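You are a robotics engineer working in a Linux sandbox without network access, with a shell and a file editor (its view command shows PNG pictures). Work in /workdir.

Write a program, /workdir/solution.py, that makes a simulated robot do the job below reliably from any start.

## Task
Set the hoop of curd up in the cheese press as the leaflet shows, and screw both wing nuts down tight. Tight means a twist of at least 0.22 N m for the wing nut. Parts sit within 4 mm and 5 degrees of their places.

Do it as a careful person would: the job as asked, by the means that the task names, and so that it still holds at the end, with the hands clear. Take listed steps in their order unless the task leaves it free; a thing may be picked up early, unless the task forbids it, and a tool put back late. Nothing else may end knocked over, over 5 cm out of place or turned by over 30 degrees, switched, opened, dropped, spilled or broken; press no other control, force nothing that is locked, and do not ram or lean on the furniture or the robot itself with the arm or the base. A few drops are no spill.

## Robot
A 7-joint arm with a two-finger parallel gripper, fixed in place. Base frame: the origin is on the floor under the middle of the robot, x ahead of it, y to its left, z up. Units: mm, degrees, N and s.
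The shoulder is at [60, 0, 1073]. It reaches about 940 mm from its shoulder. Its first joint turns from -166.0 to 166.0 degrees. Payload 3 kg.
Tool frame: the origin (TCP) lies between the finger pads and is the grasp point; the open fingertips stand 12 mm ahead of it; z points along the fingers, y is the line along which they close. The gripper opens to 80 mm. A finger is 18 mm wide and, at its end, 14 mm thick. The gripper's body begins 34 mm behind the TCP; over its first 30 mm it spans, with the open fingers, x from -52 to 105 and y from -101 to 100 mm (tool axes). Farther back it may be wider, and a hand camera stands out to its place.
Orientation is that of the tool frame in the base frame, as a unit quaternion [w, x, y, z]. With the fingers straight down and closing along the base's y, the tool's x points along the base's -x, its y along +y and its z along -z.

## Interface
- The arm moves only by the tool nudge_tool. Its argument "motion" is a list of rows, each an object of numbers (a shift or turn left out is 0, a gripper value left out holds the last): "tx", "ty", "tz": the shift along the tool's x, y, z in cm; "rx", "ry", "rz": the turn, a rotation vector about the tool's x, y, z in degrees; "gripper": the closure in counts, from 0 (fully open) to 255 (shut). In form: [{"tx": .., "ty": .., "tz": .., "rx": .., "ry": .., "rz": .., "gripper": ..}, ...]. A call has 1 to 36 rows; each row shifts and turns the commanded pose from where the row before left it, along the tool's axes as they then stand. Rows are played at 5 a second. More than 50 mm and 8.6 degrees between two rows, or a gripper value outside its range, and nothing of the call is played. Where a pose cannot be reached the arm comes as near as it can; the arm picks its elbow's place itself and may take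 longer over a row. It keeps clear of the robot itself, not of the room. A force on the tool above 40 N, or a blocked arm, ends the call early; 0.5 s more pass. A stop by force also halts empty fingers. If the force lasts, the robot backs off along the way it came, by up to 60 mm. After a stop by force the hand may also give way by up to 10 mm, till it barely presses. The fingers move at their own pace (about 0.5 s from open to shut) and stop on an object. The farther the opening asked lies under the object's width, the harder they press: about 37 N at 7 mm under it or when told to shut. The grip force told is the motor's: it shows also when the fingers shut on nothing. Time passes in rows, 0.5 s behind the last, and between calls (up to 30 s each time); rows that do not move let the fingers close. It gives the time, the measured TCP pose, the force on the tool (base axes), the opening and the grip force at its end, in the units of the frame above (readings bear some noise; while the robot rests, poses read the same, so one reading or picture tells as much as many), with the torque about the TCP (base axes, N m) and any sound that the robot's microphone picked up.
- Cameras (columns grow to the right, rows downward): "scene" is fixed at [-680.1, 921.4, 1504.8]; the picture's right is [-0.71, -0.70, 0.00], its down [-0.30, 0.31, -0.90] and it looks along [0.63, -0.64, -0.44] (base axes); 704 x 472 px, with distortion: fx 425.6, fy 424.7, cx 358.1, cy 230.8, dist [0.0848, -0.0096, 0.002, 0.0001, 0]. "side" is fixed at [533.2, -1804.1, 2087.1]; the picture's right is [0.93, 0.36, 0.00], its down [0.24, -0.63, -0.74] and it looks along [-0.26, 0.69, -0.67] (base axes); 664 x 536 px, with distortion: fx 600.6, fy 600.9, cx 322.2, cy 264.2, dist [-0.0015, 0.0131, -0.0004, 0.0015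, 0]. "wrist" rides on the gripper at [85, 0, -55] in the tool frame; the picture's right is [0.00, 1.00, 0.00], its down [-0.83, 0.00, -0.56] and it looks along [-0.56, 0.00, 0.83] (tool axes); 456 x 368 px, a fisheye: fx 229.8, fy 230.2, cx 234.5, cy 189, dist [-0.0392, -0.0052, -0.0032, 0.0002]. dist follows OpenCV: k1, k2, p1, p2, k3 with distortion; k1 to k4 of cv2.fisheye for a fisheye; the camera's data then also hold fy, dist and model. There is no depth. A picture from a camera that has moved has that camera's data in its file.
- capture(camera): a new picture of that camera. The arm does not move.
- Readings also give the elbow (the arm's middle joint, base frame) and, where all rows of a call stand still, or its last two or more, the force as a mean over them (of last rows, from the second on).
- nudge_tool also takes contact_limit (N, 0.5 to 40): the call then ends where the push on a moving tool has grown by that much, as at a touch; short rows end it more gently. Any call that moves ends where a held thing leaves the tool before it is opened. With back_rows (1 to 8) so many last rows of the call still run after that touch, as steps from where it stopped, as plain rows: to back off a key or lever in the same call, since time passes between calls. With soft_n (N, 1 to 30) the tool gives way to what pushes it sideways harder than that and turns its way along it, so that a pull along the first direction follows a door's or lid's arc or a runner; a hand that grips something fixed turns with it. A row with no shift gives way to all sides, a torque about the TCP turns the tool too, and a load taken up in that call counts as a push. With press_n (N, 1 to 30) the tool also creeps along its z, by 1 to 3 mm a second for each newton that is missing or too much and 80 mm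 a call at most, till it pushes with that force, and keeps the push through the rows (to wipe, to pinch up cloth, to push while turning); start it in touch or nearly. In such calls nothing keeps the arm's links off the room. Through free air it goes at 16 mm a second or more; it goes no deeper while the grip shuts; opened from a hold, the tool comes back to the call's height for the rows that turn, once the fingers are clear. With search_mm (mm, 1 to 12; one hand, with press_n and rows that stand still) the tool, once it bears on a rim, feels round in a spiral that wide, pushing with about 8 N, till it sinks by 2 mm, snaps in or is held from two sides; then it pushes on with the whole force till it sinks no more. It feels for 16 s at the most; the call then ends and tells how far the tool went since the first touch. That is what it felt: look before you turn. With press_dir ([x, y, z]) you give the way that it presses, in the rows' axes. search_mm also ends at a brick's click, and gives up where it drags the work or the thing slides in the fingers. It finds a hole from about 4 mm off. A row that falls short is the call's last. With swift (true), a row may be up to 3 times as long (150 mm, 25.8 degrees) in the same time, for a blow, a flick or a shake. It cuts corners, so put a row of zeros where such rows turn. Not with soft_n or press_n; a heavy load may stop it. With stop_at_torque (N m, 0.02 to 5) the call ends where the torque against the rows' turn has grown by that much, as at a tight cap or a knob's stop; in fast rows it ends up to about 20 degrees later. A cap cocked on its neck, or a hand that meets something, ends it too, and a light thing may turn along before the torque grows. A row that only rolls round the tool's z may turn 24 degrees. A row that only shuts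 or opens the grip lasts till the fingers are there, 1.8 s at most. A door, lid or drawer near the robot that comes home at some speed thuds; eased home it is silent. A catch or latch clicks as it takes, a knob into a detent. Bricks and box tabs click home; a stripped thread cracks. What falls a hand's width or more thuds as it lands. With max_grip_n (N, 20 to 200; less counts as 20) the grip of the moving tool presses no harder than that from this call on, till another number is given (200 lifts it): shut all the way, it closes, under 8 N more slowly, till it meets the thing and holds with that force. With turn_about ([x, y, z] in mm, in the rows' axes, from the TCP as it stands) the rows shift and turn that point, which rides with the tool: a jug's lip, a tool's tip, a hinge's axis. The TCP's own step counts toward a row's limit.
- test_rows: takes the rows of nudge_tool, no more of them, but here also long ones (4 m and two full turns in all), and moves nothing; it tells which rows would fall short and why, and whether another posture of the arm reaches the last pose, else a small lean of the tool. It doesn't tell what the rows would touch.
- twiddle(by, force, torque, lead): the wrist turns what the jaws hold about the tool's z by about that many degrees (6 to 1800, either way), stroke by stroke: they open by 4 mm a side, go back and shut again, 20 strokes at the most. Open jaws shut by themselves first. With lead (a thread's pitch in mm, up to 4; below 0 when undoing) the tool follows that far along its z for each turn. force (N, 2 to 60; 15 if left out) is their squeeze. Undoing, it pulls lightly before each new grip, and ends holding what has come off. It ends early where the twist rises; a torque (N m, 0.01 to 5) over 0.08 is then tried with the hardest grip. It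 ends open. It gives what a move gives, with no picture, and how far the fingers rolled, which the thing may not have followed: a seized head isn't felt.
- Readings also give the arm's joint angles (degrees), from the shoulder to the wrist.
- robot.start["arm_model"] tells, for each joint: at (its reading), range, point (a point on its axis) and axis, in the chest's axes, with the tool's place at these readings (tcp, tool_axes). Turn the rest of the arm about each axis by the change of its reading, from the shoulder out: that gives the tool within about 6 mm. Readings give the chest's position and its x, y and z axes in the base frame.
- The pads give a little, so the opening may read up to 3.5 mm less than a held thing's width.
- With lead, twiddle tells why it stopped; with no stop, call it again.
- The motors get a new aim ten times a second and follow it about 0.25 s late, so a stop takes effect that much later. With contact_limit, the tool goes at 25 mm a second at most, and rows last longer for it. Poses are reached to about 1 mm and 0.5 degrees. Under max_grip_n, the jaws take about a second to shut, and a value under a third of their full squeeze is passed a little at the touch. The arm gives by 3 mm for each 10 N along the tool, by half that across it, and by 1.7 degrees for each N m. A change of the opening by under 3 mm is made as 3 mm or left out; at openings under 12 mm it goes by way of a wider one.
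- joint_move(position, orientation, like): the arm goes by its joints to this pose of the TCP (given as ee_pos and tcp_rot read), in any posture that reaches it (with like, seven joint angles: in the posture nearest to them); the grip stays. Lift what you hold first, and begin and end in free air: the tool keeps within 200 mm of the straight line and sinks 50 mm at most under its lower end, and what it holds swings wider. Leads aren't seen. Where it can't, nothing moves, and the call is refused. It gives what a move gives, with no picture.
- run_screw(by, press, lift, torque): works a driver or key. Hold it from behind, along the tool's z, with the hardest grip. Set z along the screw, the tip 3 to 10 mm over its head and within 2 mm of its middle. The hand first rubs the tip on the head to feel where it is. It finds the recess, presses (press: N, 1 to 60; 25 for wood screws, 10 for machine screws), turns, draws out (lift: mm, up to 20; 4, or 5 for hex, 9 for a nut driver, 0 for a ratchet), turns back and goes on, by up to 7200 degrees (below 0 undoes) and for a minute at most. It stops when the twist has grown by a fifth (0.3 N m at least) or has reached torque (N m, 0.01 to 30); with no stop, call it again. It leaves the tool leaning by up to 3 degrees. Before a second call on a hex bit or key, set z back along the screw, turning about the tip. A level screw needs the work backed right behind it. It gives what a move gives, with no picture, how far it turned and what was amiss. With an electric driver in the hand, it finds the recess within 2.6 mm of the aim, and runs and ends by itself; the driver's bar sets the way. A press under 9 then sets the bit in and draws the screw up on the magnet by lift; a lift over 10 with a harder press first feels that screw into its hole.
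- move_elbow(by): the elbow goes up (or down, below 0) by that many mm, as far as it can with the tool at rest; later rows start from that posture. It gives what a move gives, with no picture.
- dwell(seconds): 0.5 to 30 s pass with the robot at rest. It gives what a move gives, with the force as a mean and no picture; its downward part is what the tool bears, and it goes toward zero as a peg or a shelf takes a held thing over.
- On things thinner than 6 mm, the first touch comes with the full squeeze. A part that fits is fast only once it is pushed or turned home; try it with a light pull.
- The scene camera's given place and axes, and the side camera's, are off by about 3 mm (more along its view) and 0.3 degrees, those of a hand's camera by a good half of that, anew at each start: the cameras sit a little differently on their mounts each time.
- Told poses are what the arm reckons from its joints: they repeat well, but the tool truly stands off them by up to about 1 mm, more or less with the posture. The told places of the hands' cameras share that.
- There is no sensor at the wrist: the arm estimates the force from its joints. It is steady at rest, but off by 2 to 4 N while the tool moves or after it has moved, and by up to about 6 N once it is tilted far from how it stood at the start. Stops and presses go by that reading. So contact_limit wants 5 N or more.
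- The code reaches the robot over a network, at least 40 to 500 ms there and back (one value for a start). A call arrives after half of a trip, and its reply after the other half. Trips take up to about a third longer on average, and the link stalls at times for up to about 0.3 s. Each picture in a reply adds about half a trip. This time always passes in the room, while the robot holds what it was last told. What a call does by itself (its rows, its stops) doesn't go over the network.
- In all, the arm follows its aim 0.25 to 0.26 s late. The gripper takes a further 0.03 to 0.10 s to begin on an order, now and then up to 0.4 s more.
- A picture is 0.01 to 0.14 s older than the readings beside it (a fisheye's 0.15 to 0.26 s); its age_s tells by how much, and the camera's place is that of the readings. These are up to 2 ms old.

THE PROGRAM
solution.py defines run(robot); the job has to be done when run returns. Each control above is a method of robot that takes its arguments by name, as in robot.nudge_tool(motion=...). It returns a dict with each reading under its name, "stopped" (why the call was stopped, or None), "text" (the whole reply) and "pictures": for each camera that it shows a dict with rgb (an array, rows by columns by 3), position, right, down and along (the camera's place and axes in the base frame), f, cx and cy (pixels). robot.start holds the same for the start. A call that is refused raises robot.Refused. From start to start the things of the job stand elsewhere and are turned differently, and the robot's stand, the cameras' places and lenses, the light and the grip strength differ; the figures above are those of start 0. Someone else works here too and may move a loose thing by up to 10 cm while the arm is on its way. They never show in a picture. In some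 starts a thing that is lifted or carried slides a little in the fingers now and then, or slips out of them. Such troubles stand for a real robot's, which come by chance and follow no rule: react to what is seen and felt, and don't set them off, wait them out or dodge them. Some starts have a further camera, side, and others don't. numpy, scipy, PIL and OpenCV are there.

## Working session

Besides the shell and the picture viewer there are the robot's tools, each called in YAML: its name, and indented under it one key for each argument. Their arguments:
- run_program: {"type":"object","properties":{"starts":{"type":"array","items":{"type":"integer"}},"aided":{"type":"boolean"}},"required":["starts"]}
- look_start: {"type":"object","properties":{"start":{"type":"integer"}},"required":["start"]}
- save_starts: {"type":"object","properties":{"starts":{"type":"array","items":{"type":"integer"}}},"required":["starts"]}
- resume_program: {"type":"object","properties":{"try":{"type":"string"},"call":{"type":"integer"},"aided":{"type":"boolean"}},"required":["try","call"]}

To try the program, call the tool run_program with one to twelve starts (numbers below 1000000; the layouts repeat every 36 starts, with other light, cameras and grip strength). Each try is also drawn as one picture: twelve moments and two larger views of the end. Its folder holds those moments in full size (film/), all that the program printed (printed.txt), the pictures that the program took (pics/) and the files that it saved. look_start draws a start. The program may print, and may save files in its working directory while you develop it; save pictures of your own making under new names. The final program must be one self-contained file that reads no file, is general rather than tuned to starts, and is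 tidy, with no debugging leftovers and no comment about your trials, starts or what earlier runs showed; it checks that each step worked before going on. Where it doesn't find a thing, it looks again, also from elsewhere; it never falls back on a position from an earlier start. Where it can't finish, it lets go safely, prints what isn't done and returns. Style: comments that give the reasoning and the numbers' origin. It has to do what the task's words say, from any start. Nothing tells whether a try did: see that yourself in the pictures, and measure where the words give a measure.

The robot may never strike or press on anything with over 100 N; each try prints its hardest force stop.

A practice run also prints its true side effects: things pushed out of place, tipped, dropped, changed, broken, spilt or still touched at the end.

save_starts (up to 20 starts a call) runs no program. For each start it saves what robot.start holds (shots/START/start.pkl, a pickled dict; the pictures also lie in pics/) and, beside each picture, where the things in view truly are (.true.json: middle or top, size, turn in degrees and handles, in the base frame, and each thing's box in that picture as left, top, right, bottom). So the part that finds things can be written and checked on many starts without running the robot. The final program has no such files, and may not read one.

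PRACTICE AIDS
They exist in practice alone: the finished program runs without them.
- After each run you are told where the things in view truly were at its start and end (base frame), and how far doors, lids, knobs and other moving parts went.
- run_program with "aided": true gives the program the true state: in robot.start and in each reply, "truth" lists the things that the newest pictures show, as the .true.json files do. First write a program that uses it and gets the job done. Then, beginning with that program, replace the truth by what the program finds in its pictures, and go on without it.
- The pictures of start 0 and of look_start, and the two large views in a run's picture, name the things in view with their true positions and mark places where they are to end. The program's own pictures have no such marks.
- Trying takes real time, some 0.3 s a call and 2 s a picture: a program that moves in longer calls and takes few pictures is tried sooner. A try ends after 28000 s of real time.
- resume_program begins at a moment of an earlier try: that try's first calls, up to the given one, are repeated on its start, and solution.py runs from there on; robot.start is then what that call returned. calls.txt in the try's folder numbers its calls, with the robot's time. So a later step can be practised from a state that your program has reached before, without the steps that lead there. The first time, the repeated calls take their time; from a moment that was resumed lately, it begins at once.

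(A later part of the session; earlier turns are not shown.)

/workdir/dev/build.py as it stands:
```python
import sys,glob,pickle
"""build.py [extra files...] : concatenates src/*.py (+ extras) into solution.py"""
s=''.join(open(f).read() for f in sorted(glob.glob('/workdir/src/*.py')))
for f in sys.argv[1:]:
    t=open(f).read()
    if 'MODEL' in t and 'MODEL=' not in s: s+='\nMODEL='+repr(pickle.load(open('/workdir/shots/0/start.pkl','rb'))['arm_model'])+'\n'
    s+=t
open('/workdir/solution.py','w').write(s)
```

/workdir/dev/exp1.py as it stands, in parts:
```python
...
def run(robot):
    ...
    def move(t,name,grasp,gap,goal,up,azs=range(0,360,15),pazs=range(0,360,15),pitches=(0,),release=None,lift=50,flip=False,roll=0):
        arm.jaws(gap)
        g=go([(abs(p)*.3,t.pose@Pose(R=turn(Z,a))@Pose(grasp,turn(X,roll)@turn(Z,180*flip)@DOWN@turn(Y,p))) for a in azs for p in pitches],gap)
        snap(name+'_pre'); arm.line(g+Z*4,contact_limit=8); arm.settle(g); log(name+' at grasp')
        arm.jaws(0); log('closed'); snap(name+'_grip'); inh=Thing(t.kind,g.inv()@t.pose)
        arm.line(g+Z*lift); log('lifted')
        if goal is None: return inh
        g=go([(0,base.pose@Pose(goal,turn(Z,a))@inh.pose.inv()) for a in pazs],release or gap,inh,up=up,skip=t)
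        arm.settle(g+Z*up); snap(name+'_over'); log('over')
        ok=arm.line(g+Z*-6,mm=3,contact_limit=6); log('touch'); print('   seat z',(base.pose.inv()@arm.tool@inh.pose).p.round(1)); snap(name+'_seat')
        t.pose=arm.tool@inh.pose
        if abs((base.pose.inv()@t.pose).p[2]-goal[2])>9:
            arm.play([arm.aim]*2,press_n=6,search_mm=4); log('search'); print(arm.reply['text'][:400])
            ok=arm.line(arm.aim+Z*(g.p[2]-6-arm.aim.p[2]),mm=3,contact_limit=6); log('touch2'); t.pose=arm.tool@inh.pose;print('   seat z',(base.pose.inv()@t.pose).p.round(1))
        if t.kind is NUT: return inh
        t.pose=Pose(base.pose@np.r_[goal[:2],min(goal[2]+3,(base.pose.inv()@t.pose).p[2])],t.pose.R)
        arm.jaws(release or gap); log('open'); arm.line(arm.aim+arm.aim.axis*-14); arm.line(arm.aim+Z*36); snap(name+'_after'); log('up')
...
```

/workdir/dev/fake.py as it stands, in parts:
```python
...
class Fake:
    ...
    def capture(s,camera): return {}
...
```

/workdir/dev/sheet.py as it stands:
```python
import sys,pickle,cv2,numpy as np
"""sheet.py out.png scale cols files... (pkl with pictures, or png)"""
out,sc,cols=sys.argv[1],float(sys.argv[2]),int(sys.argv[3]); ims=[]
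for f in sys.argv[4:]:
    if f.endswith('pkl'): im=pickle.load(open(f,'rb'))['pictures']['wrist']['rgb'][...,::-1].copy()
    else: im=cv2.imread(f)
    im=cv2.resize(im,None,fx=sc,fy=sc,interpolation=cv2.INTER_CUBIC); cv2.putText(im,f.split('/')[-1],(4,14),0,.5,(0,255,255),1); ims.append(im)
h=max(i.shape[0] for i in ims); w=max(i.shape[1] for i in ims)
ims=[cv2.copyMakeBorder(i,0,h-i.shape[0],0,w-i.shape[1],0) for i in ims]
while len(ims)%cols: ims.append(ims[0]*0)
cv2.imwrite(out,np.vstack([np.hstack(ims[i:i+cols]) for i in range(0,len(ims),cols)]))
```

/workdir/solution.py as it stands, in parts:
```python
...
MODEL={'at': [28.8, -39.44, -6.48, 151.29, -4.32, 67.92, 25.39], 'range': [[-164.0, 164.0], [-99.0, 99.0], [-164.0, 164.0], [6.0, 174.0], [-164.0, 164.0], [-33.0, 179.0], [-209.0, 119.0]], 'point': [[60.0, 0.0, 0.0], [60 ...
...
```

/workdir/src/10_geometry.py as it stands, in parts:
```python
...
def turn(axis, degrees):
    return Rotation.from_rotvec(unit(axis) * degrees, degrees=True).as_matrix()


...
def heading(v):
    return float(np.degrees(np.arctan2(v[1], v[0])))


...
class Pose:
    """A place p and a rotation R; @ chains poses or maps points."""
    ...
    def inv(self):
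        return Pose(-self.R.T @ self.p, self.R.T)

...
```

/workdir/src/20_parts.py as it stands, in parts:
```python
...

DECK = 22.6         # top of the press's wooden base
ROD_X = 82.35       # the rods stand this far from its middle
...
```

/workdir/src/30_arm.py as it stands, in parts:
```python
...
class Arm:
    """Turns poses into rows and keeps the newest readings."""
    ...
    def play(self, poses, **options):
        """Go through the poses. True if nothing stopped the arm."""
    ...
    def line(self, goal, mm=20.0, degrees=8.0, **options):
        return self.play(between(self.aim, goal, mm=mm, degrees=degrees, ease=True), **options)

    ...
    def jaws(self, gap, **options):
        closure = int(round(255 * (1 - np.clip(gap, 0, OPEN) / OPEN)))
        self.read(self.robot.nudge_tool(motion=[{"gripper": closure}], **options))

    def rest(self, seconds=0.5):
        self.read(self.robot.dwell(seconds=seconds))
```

run_program:
  starts: [0]
  aided: true

```text
start 0: the program crashed; ended at 47 s after 36 calls; force stops 0; side effects: press foot is still touched; picture: runs/007_start0/film.png
truly, at the start (base frame, mm): press base middle [449.0, 485.0, 862.0], turned -45.0 degrees; drip pan middle [346.0, 637.0, 760.0], turned -45.0 degrees; drain cup middle [227.0, 504.0, 766.0], turned -26.0 degrees; cheese hoop middle [186.0, 651.0, 797.0], turned 125.0 degrees; follower disc middle [675.0, 322.0, 772.0], turned -45.0 degrees; pusher block middle [647.0, 226.0, 770.0], turned 116.0 degrees; cross bar middle [378.0, 357.0, 761.0], turned -45.0 degrees; press spring middle [593.0, 468.0, 767.0], turned 100.0 degrees; brass collar middle [502.0, 325.0, 768.0], turned -45.0 degrees; press spring middle [565.0, 251.0, 767.0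], turned -48.0 degrees; brass collar middle [541.0, 287.0, 768.0], turned -45.0 degrees; wing nut middle [767.0, 290.0, 752.0], turned 159.0 degrees; wing nut middle [624.0, 147.0, 752.0], turned 88.0 degrees
truly, at the end (base frame, mm): press base middle [449.0, 485.0, 862.0], turned -45.0 degrees; drip pan middle [448.0, 484.0, 785.0], turned -44.0 degrees; drain cup middle [225.0, 501.0, 817.0], turned -27.0 degrees; cheese hoop middle [186.0, 651.0, 797.0], turned 125.0 degrees; follower disc middle [675.0, 322.0, 772.0], turned -45.0 degrees; pusher block middle [647.0, 226.0, 770.0], turned 116.0 degrees; cross bar middle [378.0, 357.0, 761.0], turned -45.0 degrees; press spring middle [593.0, 468.0, 767.0], turned 100.0 degrees; brass collar middle [502.0, 325.0, 768.0], turned -45.0 degrees; press spring middle [565.0, 251.0, 767.0], turned -48.0 degrees; brass collar middle [541.0, 287.0, 768.0], turned -45.0 degrees; wing nut middle [767.0, 290.0, 752.0], turned 159.0 degrees; wing nut middle [624.0, 147.0, 752.0], turned 88.0 degrees; parts board middle [421.0, 456.0, 755.0], turned -45.0 degrees; leaflet middle [579.0, 681.0, 873.0], turned -42.0 degrees
plan 0.7 s 6 [24] [ 56.  34.  11. 113. -25.  25. -48.] 
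pan at grasp: t13.0 p[-180.7  -21.4   18.8] gap18.1 g0.1 F[-1.6  1.1 -0.9] T[-0.17 -0.26  0.  ] stop=None []
closed: t14.0 p[-180.6  -21.4   19.1] gap4.1 g36.6 F[-1.1  0.7 -0.1] T[-0.12 -0.2  -0.05] stop=None []
lifted: t16.7 p[-180.7  -22.3   68.6] gap4.1 g37.4 F[-1.9  0.1 -2.5] T[-0.14 -0.13 -0.09] stop=None []
plan 0.5 s 10 [17] [ 40.  26.  10. 131. -22.  13. -66.] 
over: t22.4 p[ -0.2 -56.8  66.5] gap4.1 g37.1 F[-0.8  1.9 -2. ] T[-0.29 -0.05 -0.05] stop=None []
touch: t25.4 p[ -0.1 -55.7  44.1] gap4.1 g37.6 F[-1.5 -0.7  0.1] T[ 0.03 -0.27  0.07] stop=stopped in row 11: the force on the tool changed by as much as was asked; the commanded pose now lies on the row's line, as far along as the tool got []
   seat z [ 0.1  0.7 25.6]
open: t27.7 p[  0.1 -56.9  44.2] gap14.0 g0.1 F[-1.3  0.6 -1.1] T[-0.15 -0.17  0.03] stop=None []
up: t30.9 p[ -0.1 -58.9  93.7] gap14.0 g0.0 F[-1.4 -0.4 -1.9] T[-0.11 -0.17  0.07] stop=None []
plan 0.4 s 18 [9] [ 48.  16.  24. 139. -14.  28. -51.] 
cup at grasp: t43.0 p[-170.4 -191.3   29.9] gap24.0 g0.1 F[-0.1  2.9 -0.6] T[-0.38  0.11 -0.05] stop=None []
closed: t44.0 p[-170.4 -191.4   29.8] gap3.5 g37.0 F[-0.4  2.  -0.8] T[-0.32  0.09 -0.07] stop=None []
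lifted: t46.7 p[-170.5 -192.4   81.6] gap3.5 g36.7 F[-1.9  1.  -1.6] T[-0.2  -0.23  0.06] stop=None []
Traceback (most recent call last):
  File "solution.py", line 629, in run
    move(cup,'cup',(0,47.3,30),24,(0,0,DECK+2),28,release=14)
    ~~~~^^^^^^^^^^^^^^^^^^^^^^^^^^^^^^^^^^^^^^^^^^^^^^^^^^^^^
  File "solution.py", line 618, in move
    g=go([(0,base.pose@Pose(goal,turn(Z,a))@inh.pose.inv()) for a in pazs],release or gap,inh,up=up,skip=t)
  File "solution.py", line 610, in go
    raise Trouble(f'no plan {len(cands)}')
<run_path>.Trouble: no plan 0
```

```bash
cd /workdir && sed -i "s/^DECK = 22.6 /DECK = 24.5 /" src/20_parts.py && sed -i "s/min(goal\[2\]+3,(base.pose.inv()@t.pose).p\[2\])/goal[2]/; s/(0,47.3,30),24,(0,0,DECK+2)/(0,47.3,31),24,(0,0,DECK+2.5)/; s/g+Z\*-6,mm=3,contact_limit=6/g+Z*-8,mm=2,contact_limit=6/" dev/exp1.py && python3 dev/build.py dev/exp1.py && timeout 500 python3 dev/fake.py 0 2>&1 | grep -E "plan|Error|Trouble" | tail -3
```

```text
plan 0.3 s 24 [12] [113.  37. -64. 102.  37.  65. -54.] 
plan 0.2 s 2 [18] [  64.   44.  -50.  116.   50.   44. -105.] 
plan 0.4 s 24 [14] [100.  33. -65. 107.  33.  63. -68.] 
```

run_program:
  starts: [0]
  aided: true

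```text
start 0: the program ran to its end; ended at 403 s after 299 calls; force stops 0; side effects: press nut is still touched; picture: runs/008_start0/film.png
truly, at the start (base frame, mm): press base middle [449.0, 485.0, 862.0], turned -45.0 degrees; drip pan middle [346.0, 637.0, 760.0], turned -45.0 degrees; drain cup middle [227.0, 504.0, 766.0], turned -26.0 degrees; cheese hoop middle [186.0, 651.0, 797.0], turned 125.0 degrees; follower disc middle [675.0, 322.0, 772.0], turned -45.0 degrees; pusher block middle [647.0, 226.0, 770.0], turned 116.0 degrees; cross bar middle [378.0, 357.0, 761.0], turned -45.0 degrees; press spring middle [593.0, 468.0, 767.0], turned 100.0 degrees; brass collar middle [502.0, 325.0, 768.0], turned -45.0 degrees; press spring middle [565.0, 251.0, 767.0], turned -48.0 degrees; brass collar middle [541.0, 287.0, 768.0], turned -45.0 degrees; wing nut middle [767.0, 290.0, 752.0], turned 159.0 degrees; wing nut middle [624.0, 147.0, 752.0], turned 88.0 degrees
truly, at the end (base frame, mm): press base middle [449.0, 485.0, 862.0], turned -45.0 degrees; drip pan middle [448.0, 484.0, 785.0], turned -45.0 degrees; drain cup middle [449.0, 485.0, 795.0], turned -31.0 degrees; cheese hoop middle [450.0, 485.0, 831.0], turned 127.0 degrees; follower disc middle [449.0, 484.0, 866.0], turned -75.0 degrees; pusher block middle [449.0, 483.0, 888.0], turned 116.0 degrees; cross bar middle [449.0, 484.0, 915.0], turned -45.0 degrees; press spring middle [392.0, 543.0, 939.0], turned 101.0 degrees; brass collar middle [392.0, 543.0, 958.0], turned -45.0 degrees; press spring middle [508.0, 427.0, 939.0], turned -47.0 degrees; brass collar middle [508.0, 426.0, 958.0], turned -45.0 degrees; wing nut middle [767.0, 290.0, 752.0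], turned 159.0 degrees; wing nut middle [507.0, 427.0, 980.0], turned 90.0 degrees; parts board middle [421.0, 456.0, 755.0], turned -45.0 degrees; leaflet middle [579.0, 681.0, 873.0], turned -42.0 degrees
  0.1] T[-0.07 -0.25  0.  ] stop=None []
closed: t328.9 p[204.5 -75.   22. ] gap23.0 g36.7 F[-1.7  0.8  0.4] T[-0.19 -0.18 -0.01] stop=None []
lifted: t331.6 p[204.8 -74.3  72.6] gap23.0 g37.0 F[-1.7  1.4 -1.9] T[-0.16 -0.17 -0.02] stop=None []
plan 0.3 s 24 [10] [102.  36. -68. 106.  38.  64. -85.] 
over: t335.6 p[8.230e+01 1.000e-01 2.407e+02] gap23.0 g37.1 F[-1.6 -0.4  0.5] T[ 0.02 -0.16  0.03] stop=None []
touch: t339.8 p[ 82.6   0.3 209.6] gap23.0 g36.9 F[-2.1  1.5  0.7] T[-0.19 -0.17  0.07] stop=None []
   seat z [ 82.6   0.3 199.6]
open: t342.0 p[ 82.6   0.3 209.3] gap34.0 g0.0 F[-1.7  1.1 -0.4] T[-0.17 -0.17  0.07] stop=None []
up: t345.1 p[ 82.5   0.  259.4] gap34.0 g0.2 F[-0.5  2.5 -1.6] T[-0.31 -0.15 -0.02] stop=None []
plan 0.7 s 11 [8] [  93.   41.  -56.  124.   51.   44. -102.] 
c2 at grasp: t354.9 p[150.2 -75.6  21.8] gap44.0 g0.0 F[-1.2  0.2 -0.9] T[-0.1  -0.2  -0.03] stop=None []
closed: t355.9 p[150.5 -75.6  21.8] gap23.0 g36.8 F[-2.   1.8 -1.2] T[-0.14 -0.09  0.02] stop=None []
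lifted: t358.6 p[150.9 -75.4  72. ] gap23.0 g36.8 F[-2.6  1.2 -0.5] T[-0.2  -0.44 -0.03] stop=None []
plan 0.3 s 24 [12] [114.  39. -66. 102.  39.  66. -70.] 
over: t363.1 p[-8.230e+01  2.000e-01  2.407e+02] gap23.0 g36.8 F[-2.3  1.1  0.6] T[-0.2  -0.35  0.04] stop=None []
touch: t367.2 p[-8.230e+01 -1.000e-01  2.099e+02] gap23.0 g37.2 F[-1.3  0.8  2. ] T[-0.2  -0.19 -0.03] stop=None []
   seat z [-8.220e+01 -1.000e-01  1.999e+02]
open: t369.6 p[-8.230e+01 -1.000e-01  2.085e+02] gap34.0 g0.0 F[-1.2  0.4  0.1] T[-0.19 -0.14 -0.02] stop=None []
up: t372.7 p[-8.250e+01 -1.000e-01  2.589e+02] gap34.0 g0.1 F[-1.9 -0.1 -0.5] T[-0.04 -0.27 -0.16] stop=None []
plan 0.5 s 2 [18] [  66.   47.  -53.  115.   54.   46. -108.] 
n1 at grasp: t385.8 p[ 362.4 -115.4    2.9] gap37.0 g0.1 F[-0.3  1.1 -1.2] T[-0.1  -0.06 -0.08] stop=None []
closed: t386.8 p[ 362.4 -115.4    3. ] gap18.9 g36.8 F[-1.1  0.8 -1.5] T[-0.12 -0.11 -0.04] stop=None []
lifted: t389.5 p[ 362.7 -113.8   52.3] gap18.9 g37.4 F[-1.4 -1.1 -1.8] T[-0.03 -0.16  0.01] stop=None []
plan 0.4 s 24 [14] [103.  37. -70. 106.  39.  66. -71.] 
over: t399.2 p[ 82.9   0.8 246.3] gap18.9 g36.9 F[-3.  -0.6 -0.7] T[-0.08 -0.38 -0.04] stop=None []
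touch: t402.0 p[ 8.26e+01 -2.00e-01  2.32e+02] gap18.9 g37.4 F[-1.8  0.8 -0.1] T[-0.03 -0.14  0.1 ] stop=stopped in row 10: the force on the tool changed by as much as was asked; the commanded pose now lies on the row's line, as far along as the tool got []
   seat z [ 82.6  -0.3 217.5]
```

```bash
cd /workdir && R=runs/008_start0; grep -E "^(closed|lifted|touch|search|   seat|.*at grasp)" $R/printed.txt | cut -c1-150; python3 dev/sheet.py view/a.png 1.05 4 $R/{cup_over,cup_after,hoop_over,hoop_after,foll_over,foll_after,block_over,block_after,bar_grip,bar_over,bar_seat,bar_after}.pkl;  python3 dev/sheet.py view/b.png 1.05 4 $R/{s1_grip,s1_over,s1_seat,s1_after,c1_grip,c1_over,c1_seat,c1_after,n1_pre,n1_grip,n1_over,n1_seat}.pkl
```

```text
pan at grasp: t16.1 p[-180.1  -21.    18.9] gap18.1 g0.0 F[-0.6  0.9  0.2] T[-0.19 -0.17  0.05] stop=None []
closed: t17.1 p[-180.2  -20.7   19.3] gap4.1 g37.3 F[-1.9  1.1  0.5] T[-0.04 -0.33 -0.03] stop=None []
lifted: t19.8 p[-180.5  -21.7   69.1] gap4.1 g36.8 F[-0.4  0.4 -1.1] T[-0.29 -0.1  -0.01] stop=None []
touch: t29.4 p[ -0.  -55.9  43.7] gap4.1 g36.6 F[-1.   0.5  1.4] T[ 0.05 -0.17 -0.02] stop=stopped in row 17: the force on the tool changed by as much
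   seat z [ 0.   0.5 25.4]
cup at grasp: t44.6 p[-170.8 -191.    30.9] gap24.0 g0.1 F[-1.3  0.3 -0.8] T[-0.18 -0.26  0.02] stop=None []
closed: t45.6 p[-170.8 -190.9   31. ] gap3.5 g36.9 F[-1.5  0.8 -0.1] T[-0.18 -0.22  0.01] stop=None []
lifted: t48.3 p[-170.6 -191.8   82.9] gap3.5 g37.3 F[-1.6  1.  -1.5] T[-0.25 -0.29 -0.09] stop=None []
touch: t60.7 p[  0.4 -47.1  60.2] gap3.5 g37.1 F[-1.   0.6  0.2] T[-0.06 -0.14 -0.16] stop=stopped in row 17: the force on the tool changed by as much
   seat z [ 0.3  0.  29. ]
hoop at grasp: t76.5 p[-303.7 -111.9   84.1] gap24.6 g0.0 F[-1.6  1.5  0.7] T[-0.27 -0.29 -0.03] stop=None []
closed: t77.5 p[-303.4 -111.8   84. ] gap2.7 g36.7 F[-0.3  1.4 -0.3] T[-0.22 -0.19  0.  ] stop=None []
lifted: t80.2 p[-303.5 -111.6  133.5] gap2.7 g37.0 F[-1.3  0.5 -5.2] T[-0.25 -0.01 -0.08] stop=None []
touch: t91.9 p[  0.4 -43.  117.9] gap2.7 g37.1 F[-0.5  0.9 -3.6] T[-0.2  -0.15  0.08] stop=stopped in row 20: the force on the tool changed by as much
   seat z [ 0.3  0.4 34. ]
foll at grasp: t108.7 p[274.5  44.7  32.8] gap43.7 g0.1 F[-0.8  0.7  0.8] T[-0.1  -0.18  0.13] stop=None []
closed: t109.7 p[274.7  44.7  33. ] gap24.0 g37.1 F[-1.9  2.2  0.2] T[-0.29 -0.3   0.14] stop=None []
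lifted: t112.3 p[274.1  43.4  82.2] gap24.0 g36.7 F[-1.9  0.  -1.4] T[-0.13 -0.22 -0.16] stop=None []
touch: t128.2 p[  0.2   0.2 126.6] gap24.0 g37.0 F[-0.4  1.1 -1. ] T[-0.17 -0.25 -0.02] stop=stopped in row 23: the force on the tool changed by as mu
   seat z [ 0.1  0.2 93.6]
search: t146.7 p[ -0.4  -0.4 126.5] gap24.0 g37.1 F[-0.5  1.2  4.3] T[-0.12 -0.41 -0.09] stop=None []
touch2: t147.9 p[ -0.4  -0.7 126.6] gap24.0 g36.4 F[-1.6  2.3 -0.6] T[-0.17 -0.44 -0.12] stop=stopped in row 3: the force on the tool changed by as mu
   seat z [-0.5 -0.8 93.6]
block at grasp: t166.6 p[322.3 -42.4  30.5] gap62.1 g0.1 F[-1.7  0.1  0.2] T[-0.18 -0.12 -0.04] stop=None []
closed: t168.2 p[322.3 -42.3  30.6] gap43.2 g37.0 F[-3.   1.4 -1.2] T[-0.25 -0.3  -0.03] stop=None []
lifted: t170.9 p[321.7 -44.7  79.7] gap43.2 g37.6 F[-1.7  0.  -1. ] T[-0.08 -0.23 -0.1 ] stop=None []
touch: t181.0 p[-1.000e-01 -5.000e-01  1.486e+02] gap43.2 g37.0 F[-3.4  2.3 -0.2] T[-0.13 -0.39 -0.08] stop=stopped in row 12: the force on the tool c
   seat z [-1.000e-01 -5.000e-01  1.186e+02]
bar at grasp: t199.5 p[  78.9 -140.5   15.5] gap44.0 g0.0 F[-0.3  1.1 -0.1] T[-0.16  0.02 -0.17] stop=None []
closed: t201.0 p[  78.9 -140.6   15.4] gap29.4 g37.5 F[-1.6  0.9  0.2] T[-0.18 -0.1  -0.12] stop=None []
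lifted: t203.7 p[  77.1 -141.1   66. ] gap29.4 g36.3 F[-1.3 -0.2 -2.7] T[-0.16 -0.16 -0.07] stop=None []
touch: t218.5 p[ 38.4   0.3 169.2] gap29.4 g37.0 F[-1.2  0.3  0.1] T[-0.11 -0.16  0.13] stop=stopped in row 6: the force on the tool changed by as muc
   seat z [  0.3   0.3 153.9]
s1 at grasp: t237.6 p[247.4 -83.5  24.2] gap36.5 g0.1 F[-0.5  0.2 -0.9] T[-0.06 -0.1  -0.03] stop=None []
closed: t238.6 p[246.5 -83.4  24.2] gap18.1 g37.3 F[-1.2 -0.1 -1.1] T[-0.08 -0.21 -0.03] stop=None []
lifted: t241.3 p[246.8 -85.2  74.9] gap18.1 g37.6 F[-2.   1.1 -0.4] T[-0.25 -0.21 -0.08] stop=None []
touch: t258.2 p[ 81.9  -0.4 192.8] gap18.1 g37.0 F[-2.7  1.6  2. ] T[-0.16 -0.16  0.01] stop=None []
   seat z [ 81.9  -0.5 168.8]
s2 at grasp: t287.7 p[113.3  88.8  23.4] gap31.1 g0.0 F[-1.2  1.  -0.7] T[-0.18 -0.21 -0.07] stop=None []
closed: t288.7 p[113.2  89.   23.6] gap17.6 g37.0 F[-1.2  1.1 -0.7] T[-0.18 -0.23 -0.08] stop=None []
lifted: t291.4 p[113.   89.6  74.4] gap17.6 g37.0 F[-1.6  2.  -0.5] T[-0.21 -0.09 -0.06] stop=None []
touch: t308.2 p[-82.3  -0.2 194. ] gap17.6 g37.0 F[-2.1  0.3  0.9] T[-0.12 -0.22  0.08] stop=None []
   seat z [-82.2  -0.2 170. ]
c1 at grasp: t327.9 p[204.7 -75.   22.1] gap43.5 g0.1 F[-2.6  1.   0.1] T[-0.07 -0.25  0.  ] stop=None []
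closed: t328.9 p[204.5 -75.   22. ] gap23.0 g36.7 F[-1.7  0.8  0.4] T[-0.19 -0.18 -0.01] stop=None []
lifted: t331.6 p[204.8 -74.3  72.6] gap23.0 g37.0 F[-1.7  1.4 -1.9] T[-0.16 -0.17 -0.02] stop=None []
touch: t339.8 p[ 82.6   0.3 209.6] gap23.0 g36.9 F[-2.1  1.5  0.7] T[-0.19 -0.17  0.07] stop=None []
   seat z [ 82.6   0.3 199.6]
c2 at grasp: t354.9 p[150.2 -75.6  21.8] gap44.0 g0.0 F[-1.2  0.2 -0.9] T[-0.1  -0.2  -0.03] stop=None []
closed: t355.9 p[150.5 -75.6  21.8] gap23.0 g36.8 F[-2.   1.8 -1.2] T[-0.14 -0.09  0.02] stop=None []
lifted: t358.6 p[150.9 -75.4  72. ] gap23.0 g36.8 F[-2.6  1.2 -0.5] T[-0.2  -0.44 -0.03] stop=None []
touch: t367.2 p[-8.230e+01 -1.000e-01  2.099e+02] gap23.0 g37.2 F[-1.3  0.8  2. ] T[-0.2  -0.19 -0.03] stop=None []
   seat z [-8.220e+01 -1.000e-01  1.999e+02]
n1 at grasp: t385.8 p[ 362.4 -115.4    2.9] gap37.0 g0.1 F[-0.3  1.1 -1.2] T[-0.1  -0.06 -0.08] stop=None []
closed: t386.8 p[ 362.4 -115.4    3. ] gap18.9 g36.8 F[-1.1  0.8 -1.5] T[-0.12 -0.11 -0.04] stop=None []
lifted: t389.5 p[ 362.7 -113.8   52.3] gap18.9 g37.4 F[-1.4 -1.1 -1.8] T[-0.03 -0.16  0.01] stop=None []
touch: t402.0 p[ 8.26e+01 -2.00e-01  2.32e+02] gap18.9 g37.4 F[-1.8  0.8 -0.1] T[-0.03 -0.14  0.1 ] stop=stopped in row 10: the force on the tool chan
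   seat z [ 82.6  -0.3 217.5]
```

View /workdir/view/a.png

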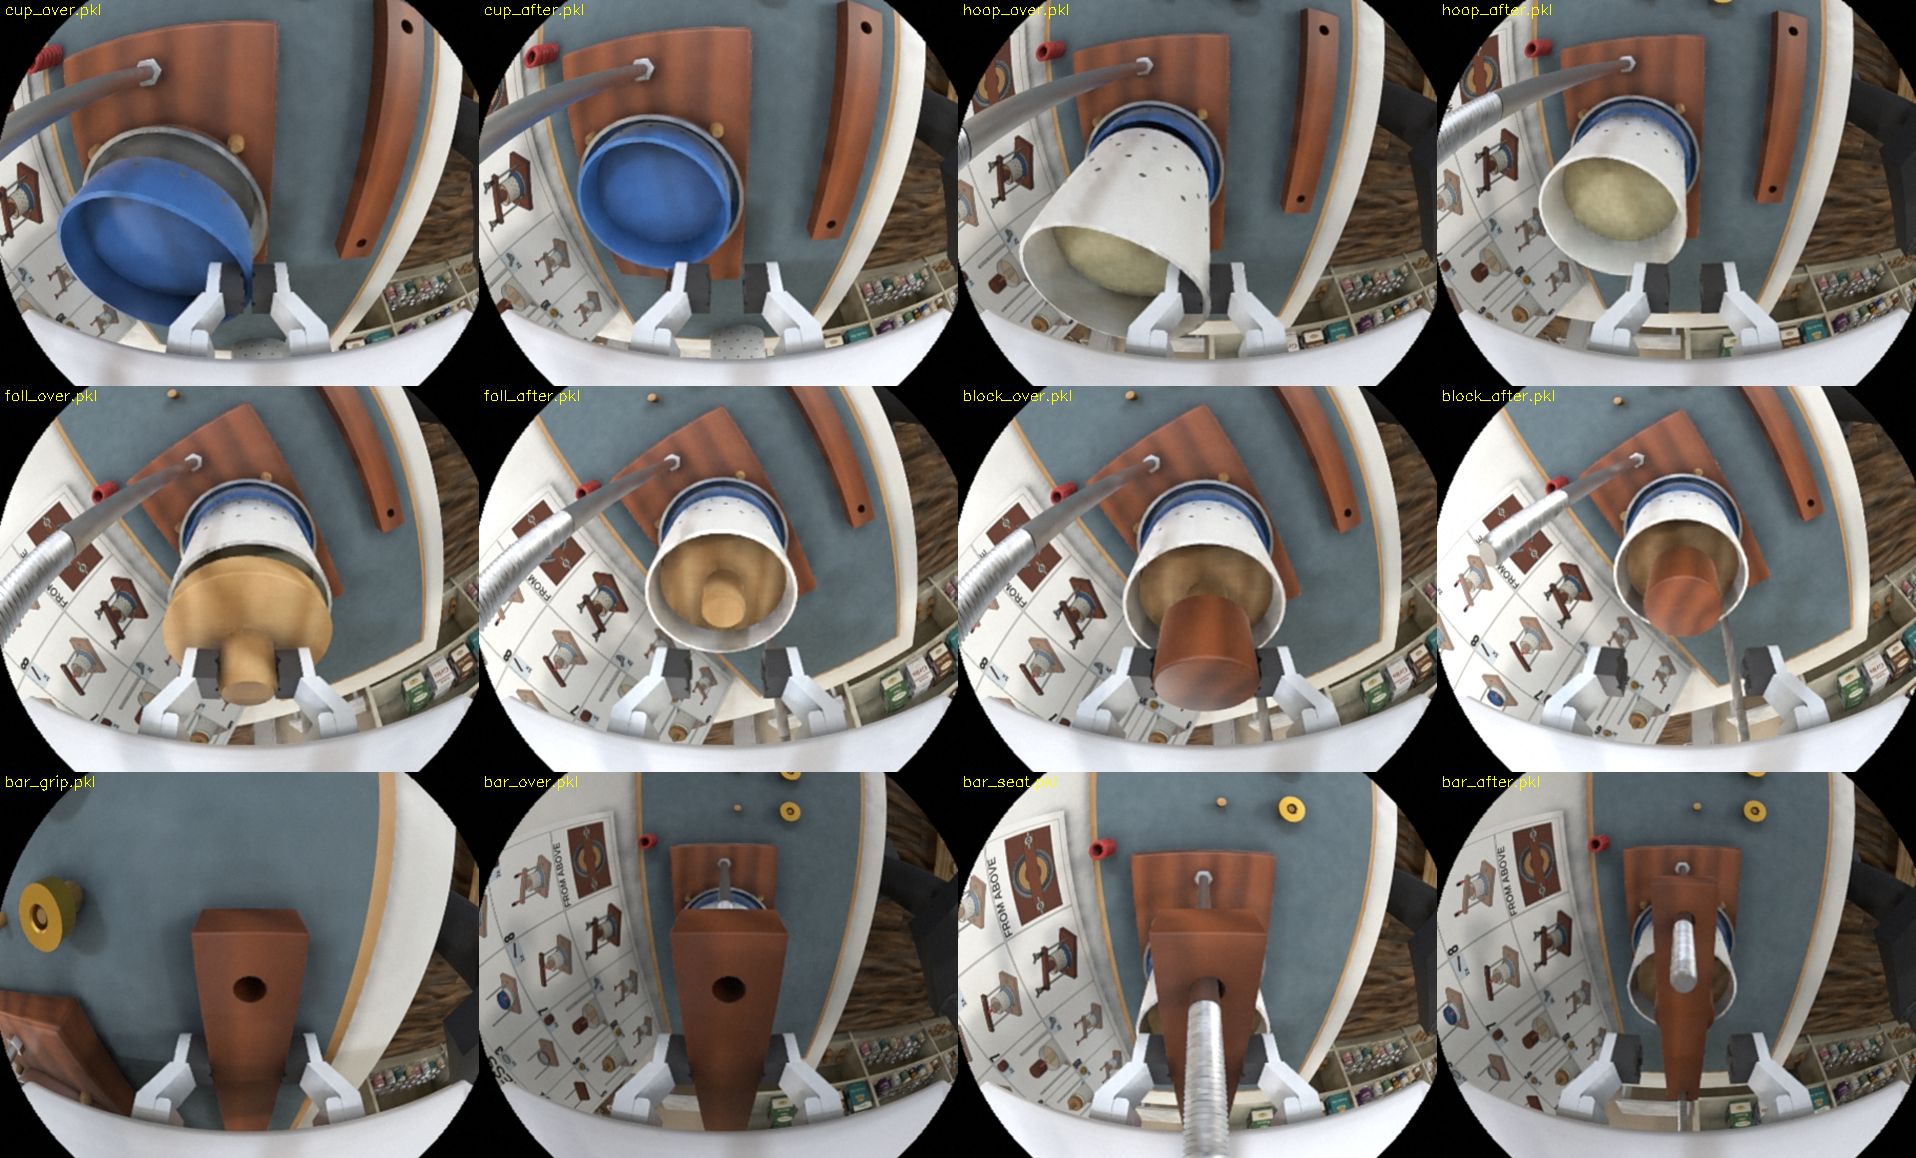

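View /workdir/view/b.png

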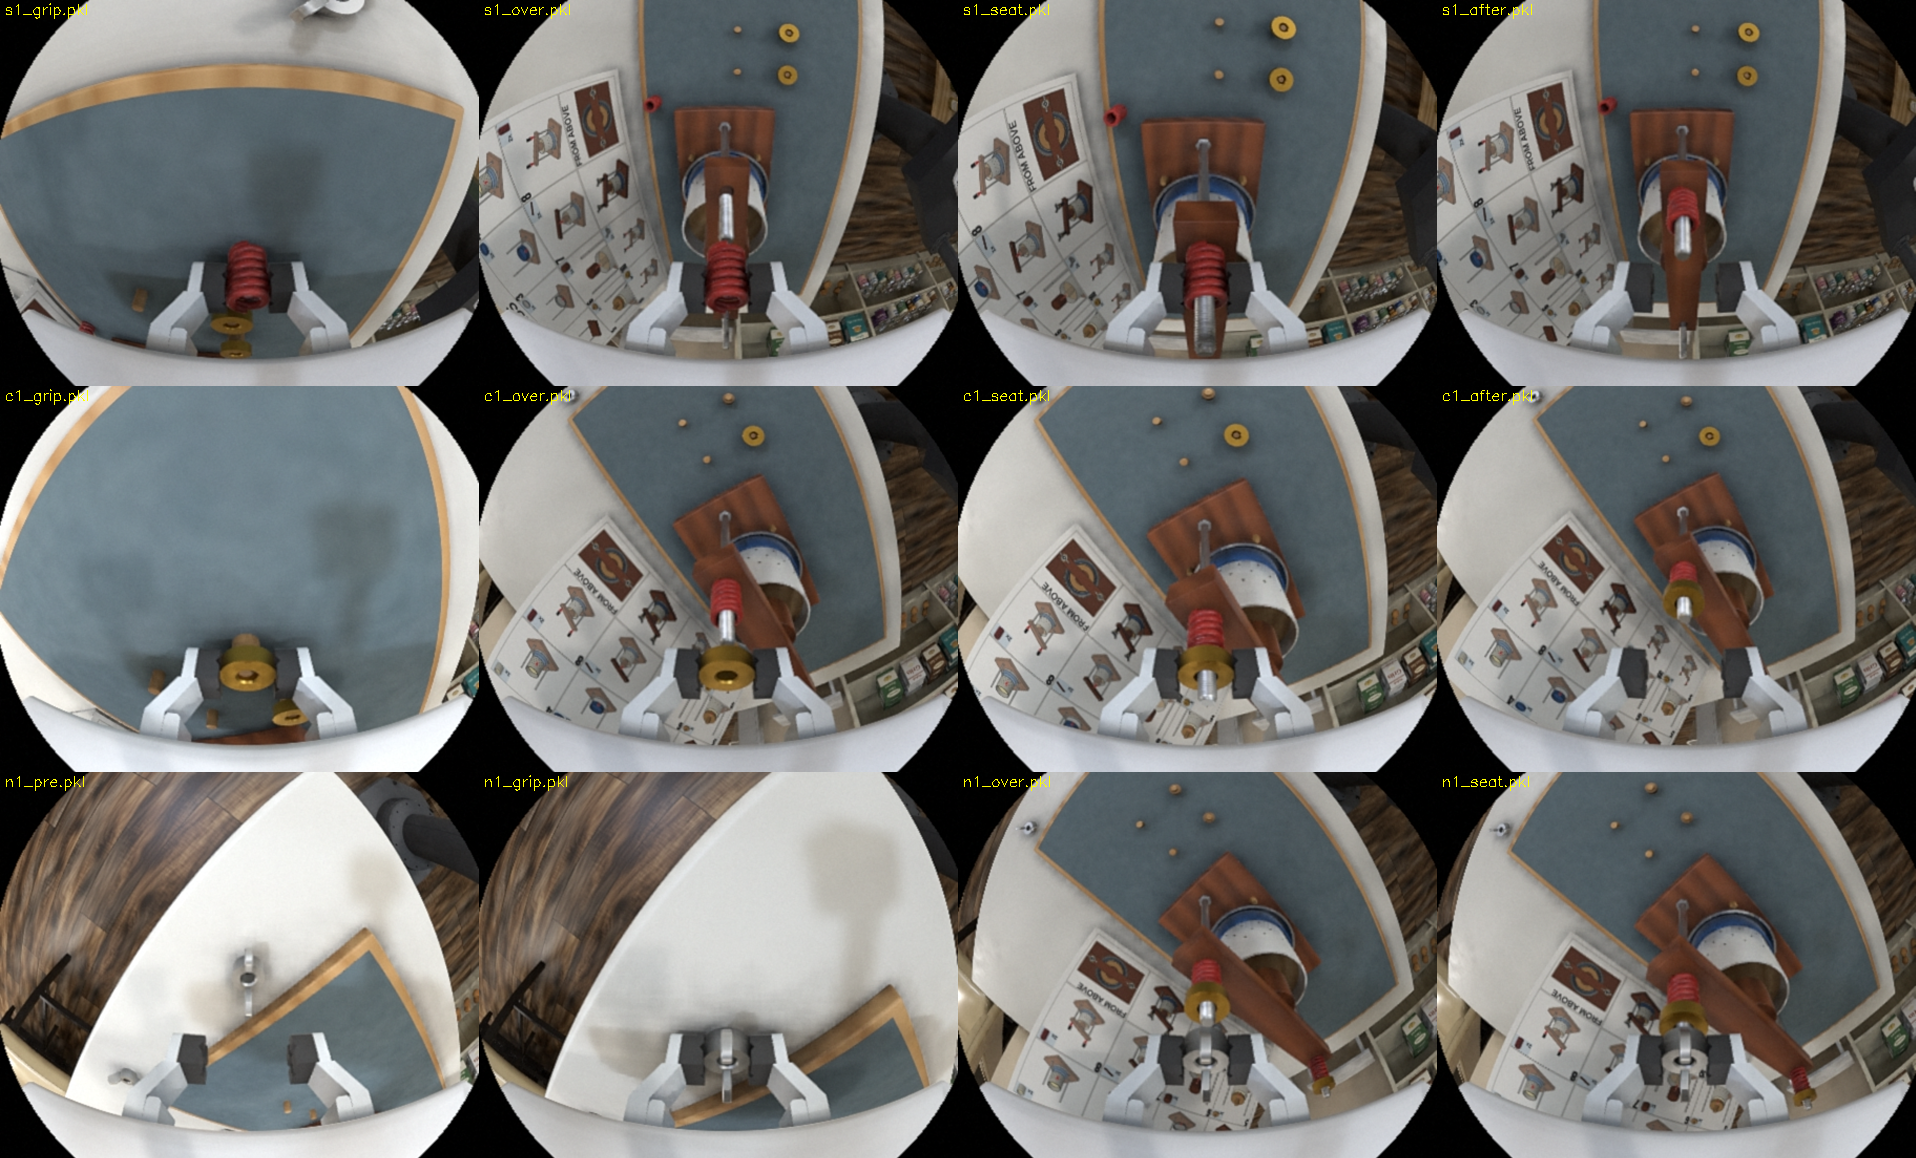

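```bash
cd /workdir
cat > dev/exp2.py <<'EOF'

import pickle
def run(robot):
    if 'arm_model' not in robot.start: robot.start['arm_model']=MODEL
    arm=Arm(robot); base=Pose((449.03,484.8,752),turn(Z,-45))
    def log(s): print(f"{s}: t{arm.reply['time_s']} p{(base.inv()@arm.tool.p).round(2).tolist()} yaw{heading(arm.tool.R[:,0]):.1f} q7 {arm.q[6]} gap{arm.gap} g{arm.reply['grasp_force']} F{arm.force} T{arm.torque} stop={arm.stopped}", [l for l in arm.reply['text'].split('\n') if 'sound' in l or 'heard' in l])
    def snap(n):
        arm.rest(); r=robot.capture(camera='wrist'); pickle.dump(dict(r,ee=arm.tool.p,R=arm.tool.R,gap=arm.gap),open(f'{n}.pkl','wb'))
    log('start'); print(arm.reply.keys())
    def roll(d,dz=0,**k):
        n=int(np.ceil(abs(d)/15)); a=arm.aim
        return arm.play([a@Pose((0,0,dz*i/n),turn(Z,d*i/n)) for i in range(1,n+1)],**k)
    arm.line(arm.aim+Z*-1.0); log('push')
    for stroke in range(20):
        for i in range(2):
            ok=roll(90,.3,stop_at_torque=.3); arm.rest(); log(f'turn{stroke}')
            if not ok: print(arm.reply['text']); break
        if stroke in (0,1,4,8) or not ok: snap(f't{stroke}')
        if not ok: break
        arm.jaws(58); log('open')
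        if stroke in (0,4): snap(f'o{stroke}')
        roll(-180); arm.jaws(0); log('shut')
    arm.jaws(58); arm.line(arm.aim+Z*50); snap('end')
EOF
python3 dev/build.py dev/exp2.py; tail -3 runs/008_start0/calls.txt
```

```text
297 402.0 s nudge_tool
298 403.1 s dwell
299 403.2 s capture
```

resume_program:
  try: "008_start0"
  call: 298
  aided: true

```text
start 0: the program ran to its end; ended at 618 s after 142 calls; force stops 0; side effects: none; picture: runs/009_start0/film.png
truly, at the start (base frame, mm): press base middle [449.0, 485.0, 862.0], turned -45.0 degrees; drip pan middle [346.0, 637.0, 760.0], turned -45.0 degrees; drain cup middle [227.0, 504.0, 766.0], turned -26.0 degrees; cheese hoop middle [186.0, 651.0, 797.0], turned 125.0 degrees; follower disc middle [675.0, 322.0, 772.0], turned -45.0 degrees; pusher block middle [647.0, 226.0, 770.0], turned 116.0 degrees; cross bar middle [378.0, 357.0, 761.0], turned -45.0 degrees; press spring middle [593.0, 468.0, 767.0], turned 100.0 degrees; brass collar middle [502.0, 325.0, 768.0], turned -45.0 degrees; press spring middle [565.0, 251.0, 767.0], turned -48.0 degrees; brass collar middle [541.0, 287.0, 768.0], turned -45.0 degrees; wing nut middle [767.0, 290.0, 752.0], turned 159.0 degrees; wing nut middle [624.0, 147.0, 752.0], turned 88.0 degrees
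truly, at the end (base frame, mm): press base middle [449.0, 483.0, 862.0], turned -45.0 degrees; drip pan middle [448.0, 483.0, 785.0], turned -45.0 degrees; drain cup middle [448.0, 485.0, 795.0], turned -30.0 degrees; cheese hoop middle [449.0, 484.0, 831.0], turned 127.0 degrees; follower disc middle [448.0, 483.0, 866.0], turned -75.0 degrees; pusher block middle [448.0, 483.0, 888.0], turned 117.0 degrees; cross bar middle [449.0, 483.0, 915.0], turned -44.0 degrees; press spring middle [391.0, 540.0, 945.0], turned 102.0 degrees; brass collar middle [391.0, 540.0, 964.0], turned -44.0 degrees; press spring middle [508.0, 425.0, 934.0], turned -47.0 degrees; brass collar middle [508.0, 426.0, 953.0], turned -45.0 degrees; wing nut middle [767.0, 290.0, 752.0], turned 159.0 degrees; wing nut middle [508.0, 426.0, 969.0], turned 140.0 degrees; parts board middle [421.0, 456.0, 755.0], turned -45.0 degrees; leaflet middle [579.0, 681.0, 873.0], turned -42.0 degrees
w-179.8 q7 10.0 gap18.9 g37.1 F[-2.2  1.5 -1.2] T[-0.19 -0.28  0.01] stop=None []
turn13: t567.3 p[82.71, 0.26, 224.1] yaw90.2 q7 96.5 gap18.9 g36.7 F[-0.5  1.2 -1.5] T[-0.17 -0.06 -0.05] stop=None []
open: t568.3 p[82.71, 0.26, 224.1] yaw90.2 q7 96.5 gap58.1 g0.0 F[-0.5  1.3 -1.5] T[-0.14 -0.05 -0.03] stop=None []
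shut: t572.5 p[82.78, 0.33, 224.3] yaw-89.8 q7 -73.5 gap18.9 g37.1 F[-3.3  0.4 -0.5] T[-0.15 -0.23 -0.08] stop=None []
turn14: t575.8 p[82.5, 0.47, 223.9] yaw-179.8 q7 10.0 gap18.9 g36.9 F[-2.7  0.  -1. ] T[-0.2  -0.21 -0.15] stop=None []
turn14: t579.2 p[82.43, 0.26, 223.5] yaw90.2 q7 96.1 gap18.9 g37.4 F[-2.1  1.2 -1.3] T[-0.26 -0.3  -0.04] stop=None []
open: t580.2 p[82.57, 0.12, 224.6] yaw90.2 q7 96.2 gap58.1 g0.0 F[ 0.   1.8 -1.2] T[-0.28 -0.09 -0.03] stop=None []
shut: t584.2 p[82.71, 0.26, 224.2] yaw-89.7 q7 -73.7 gap18.9 g37.2 F[-2.3 -0.6 -1.8] T[-0.13 -0.19  0.07] stop=None []
turn15: t587.1 p[82.5, 0.33, 223.9] yaw-179.9 q7 9.9 gap18.9 g37.6 F[-1.  -1.9  0.7] T[ 0.02 -0.16 -0.1 ] stop=None []
turn15: t590.0 p[82.43, 0.4, 223.6] yaw90.0 q7 96.3 gap18.9 g37.0 F[-2.5  0.  -0.3] T[-0.08 -0.3  -0.11] stop=None []
open: t591.1 p[82.36, 0.33, 223.6] yaw90.0 q7 96.3 gap58.1 g0.1 F[-2.5  0.1 -0.4] T[-0.07 -0.28 -0.08] stop=None []
shut: t595.1 p[82.78, 0.19, 223.8] yaw-89.7 q7 -74.0 gap18.9 g37.0 F[-2.2  1.  -0.8] T[-0.25 -0.21 -0.05] stop=None []
turn16: t598.0 p[82.36, 0.19, 223.5] yaw-179.9 q7 9.8 gap18.9 g36.8 F[ 0.1  0.6 -0.1] T[-0.14 -0.11 -0.11] stop=None []
turn16: t600.9 p[82.43, 0.54, 223.2] yaw90.3 q7 96.2 gap18.9 g36.8 F[-0.8  2.4 -0.6] T[-0.4  -0.08 -0.14] stop=None []
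open: t601.9 p[82.43, 0.54, 223.2] yaw90.3 q7 96.2 gap58.1 g0.1 F[-1.1  2.5 -0.7] T[-0.41 -0.09 -0.1 ] stop=None []
shut: t606.0 p[82.85, 0.12, 223.2] yaw-89.8 q7 -74.0 gap18.9 g37.1 F[-1.2  0.8 -1.7] T[-0.24 -0.2  -0.13] stop=None []
turn17: t609.7 p[82.64, 0.19, 222.8] yaw-179.8 q7 9.7 gap18.9 g36.9 F[-1.1  1.8 -0.2] T[-0.23 -0.15 -0.02] stop=None []
turn17: t612.6 p[82.14, 0.12, 222.7] yaw112.8 q7 74.2 gap18.9 g36.6 F[-1.7 -1.3  0.4] T[ 0.11 -0.31 -0.08] stop=None []
time_s: 612.6
ee_pos: [507.2, 426.8, 974.7]
tcp_rot: [-0.001, 0.553, 0.833, 0.002]
wrist_force: [-1.7, -1.3, 0.4]
mean force: [-1.84, -1.15, 0.35]
ft_torque: [0.11, -0.31, -0.08]
finger_gap: 18.9
grasp_force: 36.6
joint angles: [108.6, 62.4, -86.0, 104.8, 64.1, 79.7, 74.2]
elbow: [47.9, 294.0, 1213.9]
chest position: [-0.0, -0.0, 1072.9]
chest axes: [[1.0, 0.0, 0.0], [0.0, 1.0, 0.0], [0.0, 0.0, 1.0]]
```

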